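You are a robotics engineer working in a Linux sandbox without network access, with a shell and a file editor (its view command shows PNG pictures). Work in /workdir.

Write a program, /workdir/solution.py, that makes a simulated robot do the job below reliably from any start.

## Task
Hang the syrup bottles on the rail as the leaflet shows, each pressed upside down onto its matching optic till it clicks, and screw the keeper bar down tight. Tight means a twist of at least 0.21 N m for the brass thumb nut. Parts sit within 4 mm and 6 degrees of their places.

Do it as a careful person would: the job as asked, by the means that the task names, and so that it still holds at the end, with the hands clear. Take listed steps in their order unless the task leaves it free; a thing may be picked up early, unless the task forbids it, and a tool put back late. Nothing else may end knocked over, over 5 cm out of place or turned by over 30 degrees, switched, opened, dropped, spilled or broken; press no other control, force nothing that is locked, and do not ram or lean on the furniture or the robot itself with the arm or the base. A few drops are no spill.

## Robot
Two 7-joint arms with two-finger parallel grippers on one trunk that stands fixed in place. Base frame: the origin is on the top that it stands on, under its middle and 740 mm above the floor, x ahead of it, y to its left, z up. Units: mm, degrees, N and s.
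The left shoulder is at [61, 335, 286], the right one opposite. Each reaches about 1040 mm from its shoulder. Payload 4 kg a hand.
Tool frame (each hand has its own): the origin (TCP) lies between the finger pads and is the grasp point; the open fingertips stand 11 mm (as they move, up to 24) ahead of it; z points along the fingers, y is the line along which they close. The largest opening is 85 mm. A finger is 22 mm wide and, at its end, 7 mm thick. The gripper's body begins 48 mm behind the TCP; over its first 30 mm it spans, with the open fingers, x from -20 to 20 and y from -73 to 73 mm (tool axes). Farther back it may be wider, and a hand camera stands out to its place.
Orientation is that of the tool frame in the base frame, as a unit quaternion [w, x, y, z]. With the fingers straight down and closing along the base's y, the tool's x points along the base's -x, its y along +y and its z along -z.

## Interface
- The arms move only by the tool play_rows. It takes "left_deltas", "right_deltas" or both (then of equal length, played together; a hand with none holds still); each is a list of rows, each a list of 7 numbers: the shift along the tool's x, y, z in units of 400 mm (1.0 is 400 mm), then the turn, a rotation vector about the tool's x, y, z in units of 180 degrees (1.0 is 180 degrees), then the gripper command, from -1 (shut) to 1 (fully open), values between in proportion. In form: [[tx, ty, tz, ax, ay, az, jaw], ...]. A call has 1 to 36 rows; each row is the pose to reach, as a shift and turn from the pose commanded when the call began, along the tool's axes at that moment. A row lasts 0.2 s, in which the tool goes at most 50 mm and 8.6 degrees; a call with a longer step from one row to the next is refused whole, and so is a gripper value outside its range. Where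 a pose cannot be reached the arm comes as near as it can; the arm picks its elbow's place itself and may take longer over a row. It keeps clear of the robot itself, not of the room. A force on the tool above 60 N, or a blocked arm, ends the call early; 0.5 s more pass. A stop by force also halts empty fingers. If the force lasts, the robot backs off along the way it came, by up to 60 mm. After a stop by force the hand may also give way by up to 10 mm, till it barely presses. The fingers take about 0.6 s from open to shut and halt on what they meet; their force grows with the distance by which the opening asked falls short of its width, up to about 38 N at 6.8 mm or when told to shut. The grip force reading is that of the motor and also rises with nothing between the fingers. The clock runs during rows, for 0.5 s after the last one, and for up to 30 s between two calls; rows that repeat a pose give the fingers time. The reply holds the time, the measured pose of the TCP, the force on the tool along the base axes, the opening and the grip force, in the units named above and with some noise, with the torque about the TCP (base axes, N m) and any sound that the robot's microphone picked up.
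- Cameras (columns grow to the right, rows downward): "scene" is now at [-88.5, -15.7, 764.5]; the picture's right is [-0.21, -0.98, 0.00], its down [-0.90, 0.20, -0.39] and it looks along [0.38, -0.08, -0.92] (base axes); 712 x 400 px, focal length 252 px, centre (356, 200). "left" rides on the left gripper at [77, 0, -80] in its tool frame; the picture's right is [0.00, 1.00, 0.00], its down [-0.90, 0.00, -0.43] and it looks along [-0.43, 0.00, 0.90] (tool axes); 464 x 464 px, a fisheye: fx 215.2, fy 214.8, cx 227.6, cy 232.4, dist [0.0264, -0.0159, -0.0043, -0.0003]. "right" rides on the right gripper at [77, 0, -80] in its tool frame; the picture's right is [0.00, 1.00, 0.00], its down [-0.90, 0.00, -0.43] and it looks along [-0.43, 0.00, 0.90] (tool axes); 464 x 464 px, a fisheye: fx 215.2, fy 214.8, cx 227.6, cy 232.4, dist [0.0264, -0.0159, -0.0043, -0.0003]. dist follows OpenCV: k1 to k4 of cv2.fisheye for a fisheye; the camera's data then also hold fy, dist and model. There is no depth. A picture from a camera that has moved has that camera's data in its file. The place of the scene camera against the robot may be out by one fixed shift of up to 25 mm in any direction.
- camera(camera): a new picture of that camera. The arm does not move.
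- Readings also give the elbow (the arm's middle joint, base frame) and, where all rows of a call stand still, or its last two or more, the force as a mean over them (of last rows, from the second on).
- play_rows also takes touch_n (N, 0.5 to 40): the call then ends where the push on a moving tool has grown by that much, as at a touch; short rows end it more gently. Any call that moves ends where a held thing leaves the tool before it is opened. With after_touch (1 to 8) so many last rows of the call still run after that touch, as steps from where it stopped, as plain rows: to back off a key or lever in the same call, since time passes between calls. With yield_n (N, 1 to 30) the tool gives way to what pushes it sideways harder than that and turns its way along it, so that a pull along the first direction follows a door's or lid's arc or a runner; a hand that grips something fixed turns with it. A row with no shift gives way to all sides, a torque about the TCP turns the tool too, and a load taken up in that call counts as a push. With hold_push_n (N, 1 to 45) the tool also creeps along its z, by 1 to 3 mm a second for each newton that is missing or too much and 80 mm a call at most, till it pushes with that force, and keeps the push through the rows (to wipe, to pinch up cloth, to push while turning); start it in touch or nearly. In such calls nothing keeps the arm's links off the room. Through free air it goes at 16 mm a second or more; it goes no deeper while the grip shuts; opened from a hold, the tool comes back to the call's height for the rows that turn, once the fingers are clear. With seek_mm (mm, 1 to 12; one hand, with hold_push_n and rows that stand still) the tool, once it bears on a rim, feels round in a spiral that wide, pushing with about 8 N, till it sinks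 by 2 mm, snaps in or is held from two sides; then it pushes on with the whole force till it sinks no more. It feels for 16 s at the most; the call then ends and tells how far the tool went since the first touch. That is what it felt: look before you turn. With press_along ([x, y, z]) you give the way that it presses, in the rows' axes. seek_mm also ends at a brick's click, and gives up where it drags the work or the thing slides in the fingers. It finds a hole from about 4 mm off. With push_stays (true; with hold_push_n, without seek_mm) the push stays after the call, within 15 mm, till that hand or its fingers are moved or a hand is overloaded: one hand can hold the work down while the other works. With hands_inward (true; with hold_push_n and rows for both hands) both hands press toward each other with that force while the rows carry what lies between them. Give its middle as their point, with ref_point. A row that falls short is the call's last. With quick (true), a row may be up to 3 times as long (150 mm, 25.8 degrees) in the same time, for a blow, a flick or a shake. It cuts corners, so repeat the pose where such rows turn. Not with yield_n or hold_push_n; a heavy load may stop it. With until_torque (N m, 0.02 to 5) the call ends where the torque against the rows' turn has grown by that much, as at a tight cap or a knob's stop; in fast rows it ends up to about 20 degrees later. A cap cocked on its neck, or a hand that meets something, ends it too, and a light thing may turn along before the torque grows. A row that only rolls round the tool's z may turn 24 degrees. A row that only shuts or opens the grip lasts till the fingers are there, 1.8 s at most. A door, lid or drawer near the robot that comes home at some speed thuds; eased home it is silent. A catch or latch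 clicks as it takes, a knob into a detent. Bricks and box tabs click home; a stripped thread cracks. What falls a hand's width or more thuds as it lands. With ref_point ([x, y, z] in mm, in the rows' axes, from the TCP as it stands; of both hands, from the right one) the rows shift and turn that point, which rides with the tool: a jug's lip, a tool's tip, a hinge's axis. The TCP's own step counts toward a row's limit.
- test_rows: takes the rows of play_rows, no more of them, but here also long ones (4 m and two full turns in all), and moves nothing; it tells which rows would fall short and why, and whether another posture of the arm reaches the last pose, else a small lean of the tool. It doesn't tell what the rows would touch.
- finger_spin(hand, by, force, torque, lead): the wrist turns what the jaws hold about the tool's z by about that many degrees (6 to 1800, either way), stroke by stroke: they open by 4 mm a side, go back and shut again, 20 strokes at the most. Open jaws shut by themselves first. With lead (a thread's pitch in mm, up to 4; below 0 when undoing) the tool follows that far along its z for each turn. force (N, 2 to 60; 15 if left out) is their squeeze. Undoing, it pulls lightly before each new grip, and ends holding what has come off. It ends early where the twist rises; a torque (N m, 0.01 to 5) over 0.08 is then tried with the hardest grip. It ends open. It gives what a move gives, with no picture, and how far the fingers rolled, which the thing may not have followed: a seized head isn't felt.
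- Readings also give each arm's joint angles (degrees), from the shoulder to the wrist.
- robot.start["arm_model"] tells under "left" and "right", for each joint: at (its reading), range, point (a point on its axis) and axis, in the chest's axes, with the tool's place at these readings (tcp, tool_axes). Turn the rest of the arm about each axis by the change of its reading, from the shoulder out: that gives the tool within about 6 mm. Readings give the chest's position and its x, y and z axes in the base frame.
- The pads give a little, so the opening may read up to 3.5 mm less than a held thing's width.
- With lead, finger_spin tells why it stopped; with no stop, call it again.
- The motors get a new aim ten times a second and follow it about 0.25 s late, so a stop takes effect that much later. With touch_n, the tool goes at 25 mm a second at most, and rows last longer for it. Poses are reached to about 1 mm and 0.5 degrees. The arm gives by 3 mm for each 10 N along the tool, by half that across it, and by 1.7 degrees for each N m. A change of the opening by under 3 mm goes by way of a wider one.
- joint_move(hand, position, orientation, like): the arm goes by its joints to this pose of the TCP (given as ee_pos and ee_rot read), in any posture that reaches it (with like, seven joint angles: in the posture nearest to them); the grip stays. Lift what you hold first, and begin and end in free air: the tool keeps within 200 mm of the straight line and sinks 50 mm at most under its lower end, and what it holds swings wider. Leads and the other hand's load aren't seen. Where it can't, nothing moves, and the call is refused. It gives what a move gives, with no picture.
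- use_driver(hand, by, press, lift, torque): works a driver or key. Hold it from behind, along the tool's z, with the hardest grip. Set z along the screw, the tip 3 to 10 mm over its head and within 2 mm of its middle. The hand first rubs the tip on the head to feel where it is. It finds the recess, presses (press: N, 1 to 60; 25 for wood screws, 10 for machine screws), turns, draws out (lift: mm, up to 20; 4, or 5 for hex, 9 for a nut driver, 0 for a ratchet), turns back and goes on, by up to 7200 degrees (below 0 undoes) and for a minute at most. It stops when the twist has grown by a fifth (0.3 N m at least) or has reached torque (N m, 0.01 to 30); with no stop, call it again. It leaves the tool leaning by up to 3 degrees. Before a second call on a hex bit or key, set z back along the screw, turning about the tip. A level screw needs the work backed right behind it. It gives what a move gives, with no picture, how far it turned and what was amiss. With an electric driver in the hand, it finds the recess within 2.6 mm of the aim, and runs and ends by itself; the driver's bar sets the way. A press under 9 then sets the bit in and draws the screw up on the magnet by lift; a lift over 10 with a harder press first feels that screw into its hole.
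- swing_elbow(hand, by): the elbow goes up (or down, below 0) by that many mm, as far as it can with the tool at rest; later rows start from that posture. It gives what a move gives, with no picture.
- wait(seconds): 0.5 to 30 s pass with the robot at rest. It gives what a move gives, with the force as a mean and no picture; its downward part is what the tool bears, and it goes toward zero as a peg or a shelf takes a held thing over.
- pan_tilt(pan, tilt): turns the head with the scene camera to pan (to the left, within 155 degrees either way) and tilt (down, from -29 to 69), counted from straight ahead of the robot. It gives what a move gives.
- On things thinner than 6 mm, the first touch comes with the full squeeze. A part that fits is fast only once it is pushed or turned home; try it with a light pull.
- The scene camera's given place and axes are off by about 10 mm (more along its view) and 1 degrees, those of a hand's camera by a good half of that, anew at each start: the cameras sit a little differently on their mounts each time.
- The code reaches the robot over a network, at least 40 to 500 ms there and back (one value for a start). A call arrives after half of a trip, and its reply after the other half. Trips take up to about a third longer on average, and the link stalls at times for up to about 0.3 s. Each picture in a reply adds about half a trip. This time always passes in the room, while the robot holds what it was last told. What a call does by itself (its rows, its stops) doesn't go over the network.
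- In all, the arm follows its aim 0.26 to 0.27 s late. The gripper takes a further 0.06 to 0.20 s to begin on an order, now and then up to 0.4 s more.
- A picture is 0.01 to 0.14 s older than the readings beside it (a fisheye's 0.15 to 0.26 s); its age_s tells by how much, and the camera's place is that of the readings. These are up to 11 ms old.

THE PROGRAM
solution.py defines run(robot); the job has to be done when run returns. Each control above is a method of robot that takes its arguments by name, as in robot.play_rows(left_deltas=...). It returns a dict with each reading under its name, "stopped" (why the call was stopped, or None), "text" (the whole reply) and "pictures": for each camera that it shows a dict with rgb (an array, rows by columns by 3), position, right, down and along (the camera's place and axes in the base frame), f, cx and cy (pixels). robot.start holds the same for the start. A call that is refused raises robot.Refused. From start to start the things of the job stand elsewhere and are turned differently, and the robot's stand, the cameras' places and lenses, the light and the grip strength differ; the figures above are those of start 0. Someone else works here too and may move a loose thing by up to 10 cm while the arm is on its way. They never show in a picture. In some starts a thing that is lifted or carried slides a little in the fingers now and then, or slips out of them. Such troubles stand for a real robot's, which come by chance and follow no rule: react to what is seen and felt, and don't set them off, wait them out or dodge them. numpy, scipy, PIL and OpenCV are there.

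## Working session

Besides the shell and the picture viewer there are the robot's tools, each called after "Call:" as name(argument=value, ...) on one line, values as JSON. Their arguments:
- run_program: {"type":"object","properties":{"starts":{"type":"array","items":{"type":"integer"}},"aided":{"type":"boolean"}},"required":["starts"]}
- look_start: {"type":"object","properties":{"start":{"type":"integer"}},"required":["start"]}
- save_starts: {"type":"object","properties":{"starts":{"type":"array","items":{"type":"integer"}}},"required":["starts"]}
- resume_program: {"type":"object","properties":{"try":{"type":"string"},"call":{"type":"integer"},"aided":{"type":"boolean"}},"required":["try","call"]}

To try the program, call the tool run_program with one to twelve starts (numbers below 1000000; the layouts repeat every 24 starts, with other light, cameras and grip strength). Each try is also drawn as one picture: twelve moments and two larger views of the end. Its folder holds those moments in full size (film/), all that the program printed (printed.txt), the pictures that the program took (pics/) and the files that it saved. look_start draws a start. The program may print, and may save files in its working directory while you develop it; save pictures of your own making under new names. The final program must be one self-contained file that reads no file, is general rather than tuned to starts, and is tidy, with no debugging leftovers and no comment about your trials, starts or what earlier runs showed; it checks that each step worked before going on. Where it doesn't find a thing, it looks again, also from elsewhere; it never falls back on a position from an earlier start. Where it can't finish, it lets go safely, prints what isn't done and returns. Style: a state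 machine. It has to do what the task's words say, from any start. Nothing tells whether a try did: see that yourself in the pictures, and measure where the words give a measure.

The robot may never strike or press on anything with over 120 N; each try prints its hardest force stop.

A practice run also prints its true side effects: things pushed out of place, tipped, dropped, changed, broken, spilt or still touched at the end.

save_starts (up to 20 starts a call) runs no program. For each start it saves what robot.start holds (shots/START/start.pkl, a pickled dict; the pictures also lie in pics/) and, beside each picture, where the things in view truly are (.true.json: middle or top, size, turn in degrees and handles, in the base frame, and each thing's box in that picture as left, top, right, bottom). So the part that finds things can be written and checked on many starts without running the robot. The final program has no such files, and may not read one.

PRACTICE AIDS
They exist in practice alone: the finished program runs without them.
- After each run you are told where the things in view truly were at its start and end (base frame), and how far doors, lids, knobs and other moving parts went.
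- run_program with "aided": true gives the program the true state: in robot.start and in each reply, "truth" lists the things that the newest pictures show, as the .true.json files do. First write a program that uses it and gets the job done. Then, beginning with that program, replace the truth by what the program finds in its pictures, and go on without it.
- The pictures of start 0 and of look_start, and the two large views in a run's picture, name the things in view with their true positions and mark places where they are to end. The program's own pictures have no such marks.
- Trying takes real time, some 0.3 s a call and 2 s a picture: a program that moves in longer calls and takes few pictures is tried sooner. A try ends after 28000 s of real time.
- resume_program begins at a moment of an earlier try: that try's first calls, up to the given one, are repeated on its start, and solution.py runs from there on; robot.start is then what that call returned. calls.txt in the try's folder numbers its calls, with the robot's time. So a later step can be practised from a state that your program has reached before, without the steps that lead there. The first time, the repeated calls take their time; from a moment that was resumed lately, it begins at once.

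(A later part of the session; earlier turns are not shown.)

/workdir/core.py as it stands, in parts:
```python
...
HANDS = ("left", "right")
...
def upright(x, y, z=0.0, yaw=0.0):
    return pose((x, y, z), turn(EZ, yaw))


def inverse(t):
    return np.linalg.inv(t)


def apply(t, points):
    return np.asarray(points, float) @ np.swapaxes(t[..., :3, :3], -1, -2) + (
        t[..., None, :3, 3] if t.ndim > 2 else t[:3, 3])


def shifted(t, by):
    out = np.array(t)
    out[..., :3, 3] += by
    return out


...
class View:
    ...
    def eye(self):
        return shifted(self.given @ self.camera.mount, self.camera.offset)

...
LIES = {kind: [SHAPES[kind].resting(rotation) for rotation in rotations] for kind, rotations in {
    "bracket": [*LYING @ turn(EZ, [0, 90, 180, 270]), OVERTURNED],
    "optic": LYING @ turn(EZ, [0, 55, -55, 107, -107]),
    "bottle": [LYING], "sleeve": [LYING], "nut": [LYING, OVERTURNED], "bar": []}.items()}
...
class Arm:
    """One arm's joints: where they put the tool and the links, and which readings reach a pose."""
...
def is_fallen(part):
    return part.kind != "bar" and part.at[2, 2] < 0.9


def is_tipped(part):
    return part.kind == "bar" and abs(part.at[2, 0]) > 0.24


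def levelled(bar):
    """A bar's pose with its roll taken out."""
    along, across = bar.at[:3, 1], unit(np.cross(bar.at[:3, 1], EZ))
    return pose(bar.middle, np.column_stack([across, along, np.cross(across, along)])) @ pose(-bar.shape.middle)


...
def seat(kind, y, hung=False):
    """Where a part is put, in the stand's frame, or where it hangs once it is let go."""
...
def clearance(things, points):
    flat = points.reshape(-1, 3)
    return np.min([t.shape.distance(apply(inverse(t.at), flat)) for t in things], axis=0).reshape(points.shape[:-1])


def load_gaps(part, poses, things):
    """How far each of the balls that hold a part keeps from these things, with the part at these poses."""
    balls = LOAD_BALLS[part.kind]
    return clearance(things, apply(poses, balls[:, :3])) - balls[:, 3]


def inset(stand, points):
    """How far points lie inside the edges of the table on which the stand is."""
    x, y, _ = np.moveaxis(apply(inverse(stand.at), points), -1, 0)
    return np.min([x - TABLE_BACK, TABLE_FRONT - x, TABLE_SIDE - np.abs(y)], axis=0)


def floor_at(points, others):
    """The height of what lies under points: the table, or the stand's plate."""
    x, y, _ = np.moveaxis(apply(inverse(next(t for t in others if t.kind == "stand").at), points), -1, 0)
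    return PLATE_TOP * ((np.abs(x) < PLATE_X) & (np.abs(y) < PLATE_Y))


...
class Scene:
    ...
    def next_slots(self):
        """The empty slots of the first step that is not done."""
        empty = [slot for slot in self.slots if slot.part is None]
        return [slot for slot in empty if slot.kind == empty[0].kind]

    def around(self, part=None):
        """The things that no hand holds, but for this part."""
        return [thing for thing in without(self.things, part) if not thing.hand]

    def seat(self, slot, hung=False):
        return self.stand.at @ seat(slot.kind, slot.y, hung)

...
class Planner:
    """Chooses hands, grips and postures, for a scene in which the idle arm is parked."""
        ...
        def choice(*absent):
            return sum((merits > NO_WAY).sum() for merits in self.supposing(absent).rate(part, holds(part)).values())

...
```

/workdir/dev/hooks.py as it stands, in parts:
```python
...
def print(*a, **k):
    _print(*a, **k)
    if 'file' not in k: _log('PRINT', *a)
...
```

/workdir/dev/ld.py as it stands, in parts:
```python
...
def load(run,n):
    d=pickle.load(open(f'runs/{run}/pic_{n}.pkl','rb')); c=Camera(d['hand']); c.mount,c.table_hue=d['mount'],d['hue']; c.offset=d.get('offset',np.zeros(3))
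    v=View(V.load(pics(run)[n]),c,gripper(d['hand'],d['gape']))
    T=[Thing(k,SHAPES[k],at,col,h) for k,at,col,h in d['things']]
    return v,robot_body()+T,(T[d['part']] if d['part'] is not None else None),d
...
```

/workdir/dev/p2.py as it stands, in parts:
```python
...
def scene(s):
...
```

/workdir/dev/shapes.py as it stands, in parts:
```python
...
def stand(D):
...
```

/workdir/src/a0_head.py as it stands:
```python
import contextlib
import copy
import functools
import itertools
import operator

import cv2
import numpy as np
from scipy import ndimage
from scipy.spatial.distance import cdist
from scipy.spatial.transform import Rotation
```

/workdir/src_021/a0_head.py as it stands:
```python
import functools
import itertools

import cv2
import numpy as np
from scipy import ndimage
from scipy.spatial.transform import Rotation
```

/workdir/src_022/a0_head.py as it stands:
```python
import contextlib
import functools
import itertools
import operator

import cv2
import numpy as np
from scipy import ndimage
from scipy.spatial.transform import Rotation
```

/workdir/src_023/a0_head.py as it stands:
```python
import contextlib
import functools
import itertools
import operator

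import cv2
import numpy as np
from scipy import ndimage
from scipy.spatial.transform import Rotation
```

```bash
cd /workdir && cat > dev/p3.py <<'E'
# dropped parts: can the planner bring them home?   seed count kinds...
from dev.p6 import *
def desc(leg,part):
    z=leg.goal[:3,2]; return f"{'' if leg.part is part else leg.part.kind[:3]}{leg.hand[0].upper()}{'*' if leg.slot else '~'}{z[2]:+.0f}"
def setup(kind,seed):
    rng=np.random.default_rng(seed); s=int(rng.choice([0,1,2,3,5,6,7,8,10,11,15,20]))
    d=pickle.load(open(f'shots/{s}/start.pkl','rb')); S=scene(s); P=Planner(S,{h:Arm(h,d) for h in HANDS})
    for p in S.parts:
        if is_tipped(p): p.at=levelled(p)
    while S.next_slots[0].kind!=kind or len(S.next_slots)>1:
        sl=S.next_slots[-1]; sl.part=[p for p in S.loose if (p.kind,p.colour)==(sl.kind,sl.colour)][0]; sl.part.at=S.seat(sl,True)
    part=[p for p in S.loose if p.kind==kind][0]; k=rng.integers(len(LIES[kind])+1); lie=[np.eye(4),*LIES[kind]][k]
    a,b=part.middle*[1,1,0],S.seat(S.next_slots[0])[:3,3]*[1,1,0]
    while True:
        xy=a+(b-a)*rng.uniform(0,1)+rng.normal(0,50,3)*[1,1,0]
        part.at=upright(*xy[:2],float(floor_at(xy,S.things)),rng.uniform(0,360))@shifted(lie,-apply(lie,part.shape.middle)*[1,1,0])
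        gap=load_gaps(part,part.at,S.around(part)).min()
        pts=apply(part.at,part.shape.points[::5]); ok=clearance(S.around(part),pts).min()>-.5
        if ok and inset(S.stand,xy)>20: return s,S,P,part,k,gap
def trial(a):
    kind,seed=a; s,S,P,part,k,gap=setup(kind,seed)
    t0=time.process_time(); out=[]; m0=part.middle
    while len(out)<7:
        leg=nxt(P,S)
        if leg is None: out.append('FAIL'); break
        out.append(desc(leg,part)); leg.part.at=leg.goal
        if leg.slot or (leg.part is part and not is_fallen(part)): break
    return f"{kind} seed {seed} lay {s} lie {k} {apply(inverse(S.stand.at),m0)[:2].round()} gap {gap:.0f} {' '.join(out)} {time.process_time()-t0:.0f}s"
if __name__=='__main__':
    a,n=int(sys.argv[1]),int(sys.argv[2])
    with Pool(2) as p:
        for l in p.imap(trial,[(k,a+i) for k in sys.argv[3:] for i in range(n)]): print(l,flush=True)
E
```

```text
(no output)
```

```bash
cd /workdir && cat /tmp/p6.txt; export OMP_NUM_THREADS=1 OPENBLAS_NUM_THREADS=1; (python -m dev.p3 0 16 bracket optic bottle sleeve nut > /tmp/p3.txt 2>&1 &)
```

```text
0 n=18 52s braR braR braL optR~ optR optL optL botL~ botL botL~ botL botR~ botL sleL sleR barL nutR nutL
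1 n=20 56s braL~ braR braL braR~ braL optR optR optR~ optR botR~ botL botL~ botL botL~ botL sleR sleL barR nutR nutL
2 n=18 46s braR~ braR braL braL optR optR optR botR~ botL botR~ botL botR~ botL sleR sleR barR nutR nutL
3 n=18 44s braR braR braR~ braL optR optR optR botR~ botL botR~ botL botR~ botL sleR sleL barR nutR nutL
4 n=17 43s braR braR braL optR optR optR botL~ botL botL~ botL botL~ botL sleL sleR barL nutL nutR
5 n=20 47s braR~ braR braR~ braL braR~ braL optR optL optR botL~ botL botL~ botL botR~ botL sleR sleR barR nutR nutL
6 n=20 70s braR braL braR~ braL optR~ optR optR optR~ optR botL~ botL botL~ botL botL~ botL sleR sleL barR nutR nutL
7 n=21 85s braR braL braR~ braL optR~ optR optR~ optR optR~ optR botR~ botL botL~ botL botL~ botL sleR sleR barR nutR nutL
8 n=19 57s braR braL braR~ braL optR optR optR~ optR botR~ botL botL~ botL botR~ botL sleR sleR barR nutR nutL
9 n=21 61s braR braL braR~ braL optR optR~ optR optR~ optR botL~ botL botL~ botL botL~ botL sleR sleL barR nutR nutR~ nutR
10 n=18 50s braR braL braR~ braL optR optR optR botL~ botL botL~ botL botL~ botL sleR sleL barR nutR nutR
11 n=18 49s braR braL braR~ braL optR optR optR botL~ botL botL~ botL botR~ botL sleR sleL barR nutR nutL
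12 n=19 52s braR~ braR braL braL optR optR optR~ optR botL~ botL botL~ botL botL~ botL sleR sleR barR nutR nutL
13 n=20 62s braR~ braR braL braR~ braL optR~ optR optR optR botL~ botL botL~ botL botL~ botL sleR sleR barR nutR nutL
14 n=20 53s braR braL braR~ braL optR optR~ optR optR~ optR botL botL~ botL botL~ botL sleR sleR barR nutR nutR~ nutR
15 n=17 38s braR braR braR~ braL optR optR optR botL~ botL botL~ botL botL sleR sleR barR nutR nutL
16 n=20 49s braR~ braR braR~ braL braR~ braL optR optL optR botL~ botL botL~ botL botR~ botL sleR sleR barR nutR nutL
17 n=19 45s braR braL braR~ braL optR optR optR botL~ botL botL~ botL botR~ botL sleR sleL barR nutR nutL~ nutR
18 n=18 54s braR braR~ braL braL optR optR optL botL~ botL botL~ botL botR~ botL sleR sleR barR nutR nutR
19 n=20 52s braR~ braR braR~ braL braR~ braL optR optR optR botR~ botL botL~ botL botR~ botL sleR sleL barR nutR nutL
20 n=21 56s braR braR~ braL braR~ braL optR~ optR optR optR botR~ botL botR~ botL botL~ botL sleR sleL barR nutR nutL~ nutR
21 n=21 48s braR braL braR~ braL optR optR~ optR optR~ optR botR~ botL botL~ botL botL~ botL sleR sleL barR nutR nutR~ nutR
22 n=18 42s braL braR braR~ braR optL optL optR botL~ botL botR~ botR botR~ botL sleR sleR barR nutR nutR
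23 n=18 41s braR~ braR braL braR~ braL optR optR optL botL~ botL botL~ botL botL sleR sleL barR nutR nutL
```

```bash
sleep 560; cat /tmp/p3.txt
```

```text
bracket seed 0 lay 15 lie 3 [-82. -25.] gap -2 FAIL 7s
bracket seed 1 lay 6 lie 3 [-1. 33.] gap -2 FAIL 7s
bracket seed 2 lay 15 lie 1 [-115. -242.] gap 54 R~+1 0s
bracket seed 3 lay 11 lie 0 [105.   7.] gap 23 L*+1 1s
bracket seed 4 lay 10 lie 5 [189. -67.] gap 1 R~-1 R~+0 R~+0 R~+1 21s
bracket seed 5 lay 10 lie 4 [16. 35.] gap -3 R~+0 R~+1 12s
bracket seed 6 lay 6 lie 3 [ 79. 116.] gap -20 L~+0 L~+1 13s
bracket seed 7 lay 20 lie 3 [ 181. -192.] gap 3 R~+0 R~+1 6s
bracket seed 8 lay 10 lie 1 [-86.  66.] gap 2 L~+0 L~+1 6s
bracket seed 9 lay 6 lie 5 [ 1. 96.] gap -3 R~+0 L~+1 1s
bracket seed 10 lay 11 lie 5 [49. 46.] gap -3 L~+0 R~+1 1s
bracket seed 11 lay 1 lie 0 [133.  19.] gap 52 L*+1 1s
bracket seed 12 lay 8 lie 1 [ 23. 121.] gap -3 FAIL 7s
bracket seed 13 lay 15 lie 5 [11. 49.] gap -3 R~-1 R~+0 R~+1 16s
bracket seed 14 lay 1 lie 4 [  19. -113.] gap -3 R~+0 R~+1 7s
bracket seed 15 lay 20 lie 4 [ 96. -75.] gap 14 R~+1 1s
optic seed 0 lay 15 lie 3 [150. -66.] gap 5 R~+1 0s
optic seed 1 lay 6 lie 3 [  93. -214.] gap 7 R~+1 0s
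optic seed 2 lay 15 lie 1 [  94. -187.] gap 16 R~+1 1s
optic seed 3 lay 11 lie 0 [ 108. -264.] gap 63 R~+1 3s
optic seed 4 lay 10 lie 5 [160.  59.] gap 5 R~+1 0s
optic seed 5 lay 10 lie 4 [30. 85.] gap -2 L~+0 L~+1 11s
optic seed 6 lay 6 lie 3 [128.   5.] gap 13 R~+1 0s
optic seed 7 lay 20 lie 3 [  69. -297.] gap 61 R~+0 R~+1 6s
optic seed 8 lay 10 lie 1 [130.  65.] gap 7 R~+0 R~+1 8s
optic seed 9 lay 6 lie 5 [112. -70.] gap 16 R~+1 1s
optic seed 10 lay 11 lie 5 [  50. -234.] gap 10 R~+1 1s
optic seed 11 lay 1 lie 0 [ 178. -116.] gap -17 R*+1 2s
optic seed 12 lay 8 lie 1 [134. -91.] gap 11 R~+0 R~+1 9s
optic seed 13 lay 15 lie 5 [88. 60.] gap -11 R~+1 0s
optic seed 14 lay 1 lie 4 [  64. -286.] gap 66 R~+1 5s
optic seed 15 lay 20 lie 4 [  44. -221.] gap -1 R~+0 R~+1 7s
bottle seed 0 lay 15 lie 1 [-15. 244.] gap 16 L~+1 1s
bottle seed 1 lay 6 lie 1 [-28. 170.] gap -29 FAIL 11s
bottle seed 2 lay 15 lie 0 [-17. 269.] gap 58 L~+1 3s
bottle seed 3 lay 11 lie 0 [-32. 222.] gap 11 L~+1 3s
bottle seed 4 lay 10 lie 1 [-50. 147.] gap -25 L~+0 R~+1 4s
bottle seed 5 lay 10 lie 1 [-58. 223.] gap 2 R~+0 L~+1 7s
bottle seed 6 lay 6 lie 1 [ 11. 200.] gap -11 L~+0 L~+1 7s
bottle seed 7 lay 20 lie 1 [160. 276.] gap 30 L~+1 0s
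bottle seed 8 lay 10 lie 0 [ 28. 229.] gap 18 L*-1 1s
bottle seed 9 lay 6 lie 1 [-15. 397.] gap 36 R~+1 0s
bottle seed 10 lay 11 lie 1 [  2. 290.] gap 32 L~+1 0s
bottle seed 11 lay 1 lie 0 [ 57. 159.] gap -9 R~+1 3s
bottle seed 12 lay 8 lie 0 [-90. 168.] gap 6 R~+1 3s
bottle seed 13 lay 15 lie 1 [ -2. 162.] gap -27 FAIL 14s
bottle seed 14 lay 1 lie 1 [-14. 405.] gap 114 R~+1 0s
bottle seed 15 lay 20 lie 1 [-30.  80.] gap -19 FAIL 14s
sleeve seed 0 lay 15 lie 1 [105. 257.] gap 73 R~+1 1s
sleeve seed 1 lay 6 lie 1 [  44. -219.] gap 16 R~+0 R~+1 11s
sleeve seed 2 lay 15 lie 0 [ 51. 114.] gap -4 R~+1 5s
sleeve seed 3 lay 11 lie 0 [152. 122.] gap 7 R*+1 2s
sleeve seed 4 lay 10 lie 1 [151.  81.] gap 31 R~+0 L~+1 19s
sleeve seed 5 lay 10 lie 1 [ 27. -54.] gap -4 FAIL 19s
sleeve seed 6 lay 6 lie 1 [ 137. -136.] gap 31 R~+1 0s
sleeve seed 7 lay 20 lie 1 [  29. -145.] gap -10 FAIL 17s
sleeve seed 8 lay 10 lie 0 [ -46. -167.] gap -4 R*+1 1s
sleeve seed 9 lay 6 lie 1 [  51. -173.] gap -2 R~+0 R~+1 7s
sleeve seed 10 lay 11 lie 1 [ 97. 176.] gap 17 L~+1 1s
sleeve seed 11 lay 1 lie 0 [200.  70.] gap 1 R*+1 2s
sleeve seed 12 lay 8 lie 0 [  64. -119.] gap -7 R*+1 1s
sleeve seed 13 lay 15 lie 1 [50. 34.] gap -3 R~+0 R~+1 13s
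sleeve seed 14 lay 1 lie 1 [92. 19.] gap 8 R~+0 R~+1 11s
sleeve seed 15 lay 20 lie 1 [122. -77.] gap 48 R~+1 1s
nut seed 0 lay 15 lie 1 [133.  32.] gap 59 R~+1 0s
nut seed 1 lay 6 lie 1 [  43. -210.] gap 9 R~+0 R~+1 13s
nut seed 2 lay 15 lie 0 [  78. -102.] gap 2 R~+1 1s
nut seed 3 lay 11 lie 0 [121.  11.] gap 46 L~+1 2s
nut seed 4 lay 10 lie 2 [114. 122.] gap 39 L~+0 L~+1 2s
nut seed 5 lay 10 lie 2 [ 12. -38.] gap -8 FAIL 6s
nut seed 6 lay 6 lie 1 [-33. -23.] gap -1 FAIL 11s
nut seed 7 lay 20 lie 1 [-34. 176.] gap -1 R~+0 R~+1 6s
nut seed 8 lay 10 lie 0 [ -47. -166.] gap -8 R~+1 3s
nut seed 9 lay 6 lie 2 [  49. -145.] gap -8 R~+0 R~+1 1s
nut seed 10 lay 11 lie 2 [64. 60.] gap -11 FAIL 7s
nut seed 11 lay 1 lie 0 [ 12. -49.] gap -8 FAIL 3s
nut seed 12 lay 8 lie 0 [-26. -26.] gap -8 FAIL 3s
nut seed 13 lay 15 lie 2 [  85. -115.] gap 9 R~+0 R~+1 1s
nut seed 14 lay 1 lie 2 [ 13. -42.] gap -8 FAIL 7s
nut seed 15 lay 20 lie 2 [  27. -127.] gap -8 FAIL 5s
```

```bash
cd /workdir && ls && wc -l src/* && cat mk.sh dev.sh
```

```text
core.py
dev
dev.sh
lg
lgn
log.txt
mk.sh
pics
res.sh
runs
shots
solution.py
src
src_021
src_022
src_023
start0
tru.py
v
    12 src/a0_head.py
    70 src/a_math.py
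   135 src/b_shape.py
   213 src/c_view.py
   191 src/d_parts.py
   135 src/e_arm.py
   162 src/f_plan.py
   159 src/g_grasp.py
    93 src/h_fit.py
   316 src/i_find.py
    76 src/k_scene.py
   222 src/l_planner.py
   144 src/m_rig.py
   114 src/n_pilot.py
   389 src/p_job.py
     2 src/z_run.py
  2433 total
cat src/a0_head.py; for f in src/a_*.py src/[b-z]_*.py; do cat $f; echo; echo; done
# usage: sh dev.sh [extra python line ...]
sh mk.sh > core.py; cat core.py dev/hooks.py > solution.py; for l in "$@"; do echo "$l" >> solution.py; done
```

```bash
cd /workdir && cat src/p_job.py src/z_run.py
```

```text
SURVEY = [("right", (310, -290, 335), 180), ("right", (290, -620, 335), 180), ("right", (210, -570, 340), 90),
          ("left", (310, -70, 335), 180), ("left", (290, 210, 335), 180), ("left", (200, 90, 340), -90)]
SWEEP = [(x, y, 30) for x in (140, -80) for y in (0, 280, -280, 520, -520)]
KIT = ([(kind, colour) for kind in ("bottle", "optic") for colour in COLOURS]
       + [("bar", None)] + [("bracket", None)] * 3 + [("nut", None)] * 2 + [("sleeve", None)] * 2)
PRESS = {"bracket": 15, "optic": 12, "bottle": 15, "sleeve": 10, "bar": 8, "nut": 8}
WIGGLE = np.sin(np.linspace(0, 2 * np.pi, 18))[:, None]
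# Where a part meets the part that bears it, in its own frame.
MATES = {"optic": (TONGUE_X, 0, HOOK_UNDERSIDE), "bottle": (0, 0, BOTTLE_HEIGHT - 20)}
TOO_DEEP, TIGHT = 9.0, 0.3
MOST_SETBACKS = 30


class GiveUp(Exception):
    """The job cannot be finished."""


class Job:
    """The state machine: each state is a method that returns the next one."""

    def __init__(self, robot):
        self.rig, self.scene = Rig(robot), Scene()
        self.planner = Planner(self.scene, {name: hand.arm for name, hand in self.rig.hands.items()})
        self.pilot = Pilot(self.rig, self.scene, self.planner)
        self.missing = [Thing(kind, SHAPES[kind], None, colour) for kind, colour in KIT]
        self.views, self.labelled, self.empty_places = [], [], []
        self.leg = self.hand = self.home = None
        self.misses, self.setbacks, self.ending = 0, 0, False

    def run(self):
        state = self.survey
        while state:
            try:
                state = state()
            except (Setback, GiveUp) as trouble:
                print(f"Trouble: {trouble}.")
                self.setbacks += 1
                self.ending |= isinstance(trouble, GiveUp) or self.setbacks > MOST_SETBACKS
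                state = self.recover if self.setbacks <= MOST_SETBACKS + 8 else self.report

    # Finding things

    def survey(self):
        """Look over the whole table, and find the stand, the leaflet and the parts."""
        scene = self.scene
        self.views = [hand.view(self.rig.robot.start["pictures"][name]) for name, hand in self.rig.hands.items()]
        for view in self.views:
            rough_calibration(view)
        for aside in ((0, 0, 0), (50, -60, 20), (-30, 70, 20)):
            for name, position, heading in SURVEY:
                self.views.append(self.pilot.look_from(self.pilot.engage(name), grip(np.add(position, aside), heading, 0, 0)))
            stand, merit_found = find_stand(self.views, scene.things)
            if merit_found > PRESENT:
                break
        else:
            raise GiveUp("the stand was not found")
        calibrate(self.views, [stand], scene.things)
        scene.set_stand(stand, read_labels(stand, self.views))
        leaflet, merit_found = find_leaflet(self.views, scene.things)
        if merit_found > PRESENT:
            scene.fixtures.append(leaflet)
        for part in list(self.missing):
            found, merit_found = find(part, self.views, scene.things, scene.free_ground)
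            if merit_found > LIKELY:
                self.enlist(part, found)
        calibrate(self.views, [stand] + [part for part in scene.parts if part.kind != "bar"], scene.things)
        self.pilot.unseen = []
        return self.search

    def enlist(self, part, found):
        """Count a missing part as found."""
        scene = self.scene
        self.missing.remove(part)
        scene.parts.append(found)
        if part.kind == "bar" and all(thing.kind != "rest" for thing in scene.fixtures):
            rest, merit_found = find_rest(found, self.views, scene.things)
            scene.fixtures += [rest] * (merit_found > FAINT)

    def lose(self, part, views):
        """Count a part as missing; only these pictures are still true."""
        for slot in self.scene.slots:
            slot.part = None if slot.part is part else slot.part
        self.scene.parts.remove(part)
        self.missing.append(part)
        self.views = views

    def search(self):
        """Look for a missing part: close up wherever there is a hint of it, and else all over the table."""
        if self.ending or not self.missing:
            return self.choose
        scene, part = self.scene, self.missing[0]
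        seats = [scene.seat(slot, hung=True) for slot in scene.slots_for(part)]
        sweep, best = list(apply(scene.stand.at, SWEEP)), (None, PRESENT)
        allowed = scene.free_ground & (sum(norm((GROUND - place)[..., :2]) < 25 for place in self.empty_places) < 2)
        if part.at is not None:
            last = np.r_[part.middle[:2], 30]
            over_seats = [apply(place, part.shape.middle) for place in seats if norm((place[:3, 3] - last)[:2]) < 60]
            sweep = [*over_seats, last, *sorted(sweep, key=lambda point: norm(point - last))]
        sweep = itertools.cycle(sweep)
        for _ in range(20):
            found, merit_found = find(part, self.views, scene.things, allowed, True, seats) if self.views else (None, 0)
            close = merit_found > FAINT and sum(sharpness(found.middle, view, scene.things) > 0.62 for view in self.views)
            best = max(best, (found, merit_found * (close > 1)), key=BY_MERIT)
            if best[1] > LIKELY:
                break
            if close > 2:
                allowed = allowed & (norm((GROUND - found.middle)[..., :2]) > 25)
                seats = [place for place in seats if norm((place - found.at)[:2, 3]) > 10]
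            point, distance = (found.middle, 210) if merit_found > FAINT and close <= 2 else (next(sweep), 280)
            with contextlib.suppress(Refusal):
                self.views.append(self.pilot.look_at(point, distance, (-20, 0, 20), novelty(point, self.views)))
        if best[0] is None:
            raise GiveUp(f"the {part} was not found")
        self.enlist(part, best[0])
        return self.search

    def track(self, part, view):
        """Correct a loose part's pose by a new picture. Returns whether it is still where it was."""
        others = without(self.scene.things, part)
        found, merit_found = follow_part(part, view, others)
        if merit_found < SURE:
            around = self.scene.free_ground & (norm((GROUND - part.middle)[..., :2]) < 140)
            other, merit_other = find(part, [view], others, around)
            if merit_other > max(LIKELY, merit_found + 0.05) and norm(other.middle - found.middle) > 4:
                merit_found = 0.0
        if merit_found > PRESENT:
            part.at, part.views = found.at, found.views
            return True
        print(f"The {part} is not where it was.")
        self.lose(part, [view])
        return False

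    def read_label(self):
        """Look at a bottle from the side until it is clear which way its label faces."""
        bottle = self.leg.part
        point, views, facings = apply(bottle.at, (0, 0, 60)), [], []
        while len(views) < 5 and (len(facings) < 2 or angle_between(*facings[-2:]) > 5):
            edges, new = turn(EZ, [-LABEL_ARC, LABEL_ARC]) @ bottle.at[:3, 0], novelty(point, views)
            views.append(self.pilot.look_at(point, 230, (-25, -10), lambda ways: 60 * (ways @ edges.T).max(1) + new(ways)))
            if not self.track(bottle, views[-1]):
                return self.search
            others = without(self.scene.things, bottle)
            turned, clarity = turn_to_label(bottle, views[-1:], others)
            if clarity > 0.4:
                seen = bottle.moved(turned)
                fit({seen: ON_TABLE}, views[-1:], others)
                facings.append(seen.at[:3, 0])
            bottle.at = turned if clarity > 0.4 else turn_to_label(bottle, views, others)[0]
        if facings:
            x, y, _ = np.sum(facings[-2:], axis=0)
            bottle.at = upright(*bottle.at[:3, 3], np.degrees(np.arctan2(y, x)))
        self.labelled.append(bottle)
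        return self.choose

    # Taking a part up

    def choose(self):
        """Decide on the next carry."""
        slots = self.scene.next_slots
        if self.ending or not slots:
            return self.finish
        parts = [part for part in self.scene.loose if part.kind == slots[0].kind]
        leg = self.planner.next_leg(slots, parts) or next(filter(None, map(self.planner.make_room, parts)), None)
        self.leg = leg
        if leg is None:
            self.empty_places.append(parts[-1].middle)
            self.lose(parts[-1], [])
            raise Setback(f"no hand can bring the {parts[-1]} to its place")
        if leg.part.kind == "bottle" and leg.slot and not is_fallen(leg.part) and leg.part not in self.labelled:
            return self.read_label
        return self.approach

    def approach(self):
        """Bring the open hand before the part, and see that the part is still there."""
        leg, part = self.leg, self.leg.part
        hand = self.hand = self.pilot.engage(leg.hand)
        hand.open_to(leg.grasp.opening)
        planned = part.at @ leg.grip
        self.pilot.go_to_take(leg)
        if not self.track(part, hand.picture()):
            return self.search
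        change = untwist(inverse(planned) @ part.at @ leg.grip)
        return self.choose if norm(change[:3]) > 8 or norm(change[3:]) > 8 else self.reach

    def reach(self):
        """Bring the fingers round the part."""
        part, hand = self.leg.part, self.hand
        tool = part.at @ self.leg.grip
        self.views, part.views = [], []
        hand.move(tool @ pose(-0.7 * BACK * EZ))
        hand.step(inverse(hand.tool) @ tool, touch_n=5)
        if norm(hand.tool[:3, 3] - tool[:3, 3]) > 4:
            raise Setback(f"the fingers met something on their way to the {part}")
        return self.level if is_tipped(part) else self.grasp

    def level(self):
        """Push a bar that leans on its rest away from it, so that it comes to lie flat."""
        hand, bar = self.hand, self.leg.part
        downhill, flat = unit(bar.at[:3, 2] * [1, 1, 0]), levelled(bar)
        hand.shift(26 * downhill, pace=3, touch_n=12)
        hand.shift(-10 * downhill, pace=4)
        bar.at = shifted(flat, 13 * downhill - flat[2, 3] * EZ)
        return self.release

    def grasp(self):
        """Take the part, and lift it unless it already stands on its seat."""
        leg, hand, part = self.leg, self.hand, self.leg.part
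        hand.open_to(0)
        if not hand.grips(leg.grasp.width):
            self.empty_places += [part.middle] * (not hand.loaded)
            self.lose(part, [])
            raise Setback(f"the fingers did not close on the {part}")
        on_seat, self.home = self.scene.slot_under(part), shifted(hand.tool, (leg.goal - part.at)[2, 3] * EZ)
        offset = untwist(inverse(hand.tool) @ part.at @ leg.grip)
        part.at, part.hand = twist(offset * [1, 0, 1, 0, 1, 0]) @ inverse(leg.grip), hand.name
        self.labelled, self.misses, self.rig.sounds = without(self.labelled, part), 0, ""
        if on_seat:
            return self.press
        hand.move(shifted(hand.tool, LIFT * EZ))
        return self.carry

    def carry(self):
        """Bring the part over its goal."""
        self.pilot.go_to_put(self.leg)
        return self.align if self.leg.slot else self.set_down

    # Putting it down

    def look_at_load(self):
        """Take a picture, and correct by it how the part sits in the fingers."""
        leg, hand, part = self.leg, self.hand, self.leg.part
        view, others = hand.picture(), without(self.scene.things, part)
        if not hand.loaded:
            raise Setback(f"the fingers no longer hold the {part}")
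        found, merit_found = follow_held(part, view, others)
        if merit_found < PRESENT or not hand.grips(leg.grasp.width):
            other, merit_other = find_held(part, view, others, hand.gape)
            found = other if merit_other > max(PRESENT, merit_found + 0.1) else found
        part.at = found.at
        slide = untwist(part.at @ leg.grip)
        if norm(slide[:3]) > 7 or norm(slide[3:]) > 5 or not hand.grips(leg.grasp.width):
            leg.adopt(hand.gape)
            raise Setback(f"the {part} has slid in the fingers")
        return view

    def set_down(self):
        """Lower the part onto the table."""
        leg, hand, part = self.leg, self.hand, self.leg.part
        self.look_at_load()
        hand.move(shifted(leg.goal @ inverse(part.at), (LIFT - 10) * EZ), pace=15, touch_n=10)
        touched = hand.shift(-(LIFT + 5) * EZ, pace=4, touch_n=3)
        off = (hand.tool @ part.at - leg.goal)[:3, 3]
        if not hand.loaded or self.misses < 6 and (not touched or off[2] > 9):
            hand.move(shifted(hand.tool, LIFT * EZ), pace=15)
            raise Setback(f"the {part} did not come to stand on the table")
        part.at, part.hand = shifted(leg.goal, off * [1, 1, 0]), None
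        return self.release

    def sight(self):
        """Where the tool must be for the held part to sit in its slot, from a picture of both."""
        leg, view, goal = self.leg, self.look_at_load(), self.leg.goal
        held = leg.part.moved(leg.part.at)
        if held.kind in MATES:
            support = self.scene.support(leg.slot)
            seen, mate = support.moved(support.at), apply(goal, MATES[held.kind])
            fit({held: AS_SEEN, seen: IN_PLACE}, [view], without(self.scene.things, leg.part, support))
            goal = shifted(goal, apply(seen.at @ inverse(support.at), mate) - mate)
        return goal @ inverse(held.at)

    def align(self):
        """Bring the part just over its seat."""
        self.hand.move(shifted(self.sight(), (OVERLAP[self.leg.part.kind] + 9) * self.leg.up), pace=10, touch_n=10)
        return self.insert

    def proud(self):
        """How far the tool stands above the place where its part is home; for a nut, where its thread begins."""
        return (self.hand.tool - self.home)[:3, 3] @ self.leg.up - THREAD_LENGTH * (self.leg.part.kind == "nut")

    def insert(self):
        """Lower the part onto its seat, feeling for the way in if it stands up on a rim."""
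        hand, kind, up = self.hand, self.leg.part.kind, self.leg.up
        self.home, self.rig.sounds = self.sight(), ""
        hand.home_in(shifted(self.home, (OVERLAP[kind] + 2) * up), 4, 0.15 if kind == "bar" else 0.4)
        hand.shift(-(OVERLAP[kind] + TOO_DEEP + 5) * up, pace=3, touch_n=4)
        if hand.loaded and self.proud() > max(OVERLAP[kind] - 10, 3):
            hand.press(PRESS[kind], -up, seek_mm=4)
        return self.press

    def press(self):
        """Press the part home: straight at first, then with a wiggle, or harder for a bottle's click."""
        leg, hand, kind = self.leg, self.hand, self.leg.part.kind
        wiggle = np.vstack([2.5 * WIGGLE * leg.goal[:3, 0], 1.5 * WIGGLE * leg.goal[:3, 1]])
        firm = 35 if kind == "bottle" else PRESS[kind]
        for force, path in ((PRESS[kind], AT_REST), (firm, AT_REST), (firm, wiggle)):
            if not hand.loaded or self.proud() < -TOO_DEEP:
                break
            hand.press(force, -leg.up, path)
            clicked = "snap" in self.rig.sounds or "click" in self.rig.sounds
            allowed = 3 if kind != "bottle" or clicked else 1.5 if force == firm else -99
            if hand.grips(leg.grasp.width) and -TOO_DEEP < self.proud() < allowed:
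                return self.screw if kind == "nut" else self.seated
        if kind in MATES and hand.loaded and self.proud() < -TOO_DEEP:
            self.lose(self.scene.support(leg.slot), [])
        hand.shift((OVERLAP[kind] + HOVER - self.proud()) * leg.up, pace=5, touch_n=25)
        raise Setback(f"the {leg.part} did not go home")

    def screw(self):
        """Run the nut down its stud until it is tight on the bar."""
        hand, way = self.hand, self.proud() + THREAD_LENGTH
        gone, stopped = hand.spin(1, TIGHT, 2 * THREAD_LENGTH)
        if "torque asked" in stopped and gone > way - 2.5:
            return self.seated
        hand.spin(-1, 2 * TIGHT, min(gone + THREAD_LENGTH - way, THREAD_LENGTH) + THREAD_PITCH)
        hand.shift((OVERLAP["nut"] + HOVER - THREAD_LENGTH - self.proud()) * EZ, pace=5, touch_n=10)
        raise Setback("the nut did not run down tight")

    def seated(self):
        """Count the part as home."""
        leg = self.leg
        leg.part.at, leg.part.hand, leg.slot.part = self.scene.seat(leg.slot, hung=True), None, leg.part
        return self.release

    def release(self):
        """Open the fingers and draw back."""
        leg, hand = self.leg, self.hand
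        hand.open_to(leg.grasp.opening)
        hand.move(hand.tool @ pose(-BACK * EZ), pace=15)
        return self.inspect if leg.slot else self.settle

    def settle(self):
        """See that the part lies as it was put; after a rough carry, find anew how it lies."""
        if self.leg.rough:
            self.lose(self.leg.part, [self.hand.picture()])
        else:
            self.track(self.leg.part, self.hand.picture())
        return self.search

    def inspect(self):
        """See that the part sits in its slot, from other places if the first one leaves a doubt."""
        part, views = self.leg.part, [self.hand.picture()]
        while seated_merit(part, views[-1], without(self.scene.things, part)) < PRESENT:
            if len(views) == 3:
                print(f"The {part} has not stayed in its place.")
                self.lose(part, views)
                return self.search
            views.append(self.pilot.look_at(part.middle, 200, (-25, -10, 5), novelty(part.middle, views)))
        return self.choose

    # Setbacks, and the end

    def recover(self):
        """Go on from a setback: with the load if there is one, or else get the empty hand clear and look about."""
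        leg, hand = self.leg, self.hand
        if leg and leg.part.hand and hand.loaded:
            return self.retry
        self.leg = None
        if leg and leg.part.hand:
            print(f"The {leg.part} has left the fingers.")
            leg.part.at, leg.part.hand = hand.tool @ leg.part.at, None
            self.lose(leg.part, [])
        elif leg:
            self.planner.failures.append((leg.hand, leg.part.at @ leg.grip))
        if leg and hand and hand.name == leg.hand:
            hand.open_to(max(hand.opening, leg.grasp.opening))
            self.pilot.withdraw(hand)
        return self.search if self.scene.stand or self.ending else self.survey

    def retry(self):
        """Carry the load to its slot once more, or put it aside if that has little promise."""
        leg, hand = self.leg, self.hand
        self.look_at_load()
        self.misses += 1
        if self.misses > 2 or self.ending or self.missing or not (leg.slot and leg.grasp.seats):
            self.planner.failures.append((hand.name, leg.goal @ leg.grip))
            self.leg = self.planner.put_aside(leg, hand.tool[:3, 3]) or leg
        if self.missing and self.leg.slot:
            raise GiveUp(f"there is no room to put the {leg.part} aside")
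        return self.carry

    def finish(self):
        """Take both hands clear of the work."""
        self.leg, self.ending = None, True
        for hand in self.rig.hands.values():
            self.pilot.park(hand)
        return self.report

    def report(self):
        undone = [str(slot) for slot in self.scene.slots if slot.part is None] if self.scene.slots else ["everything"]
        print("Not done: " + ", ".join(undone) + "." if undone else "Done: the bottles hang, and both nuts are tight.")
def run(robot):
    Job(robot).run()
```

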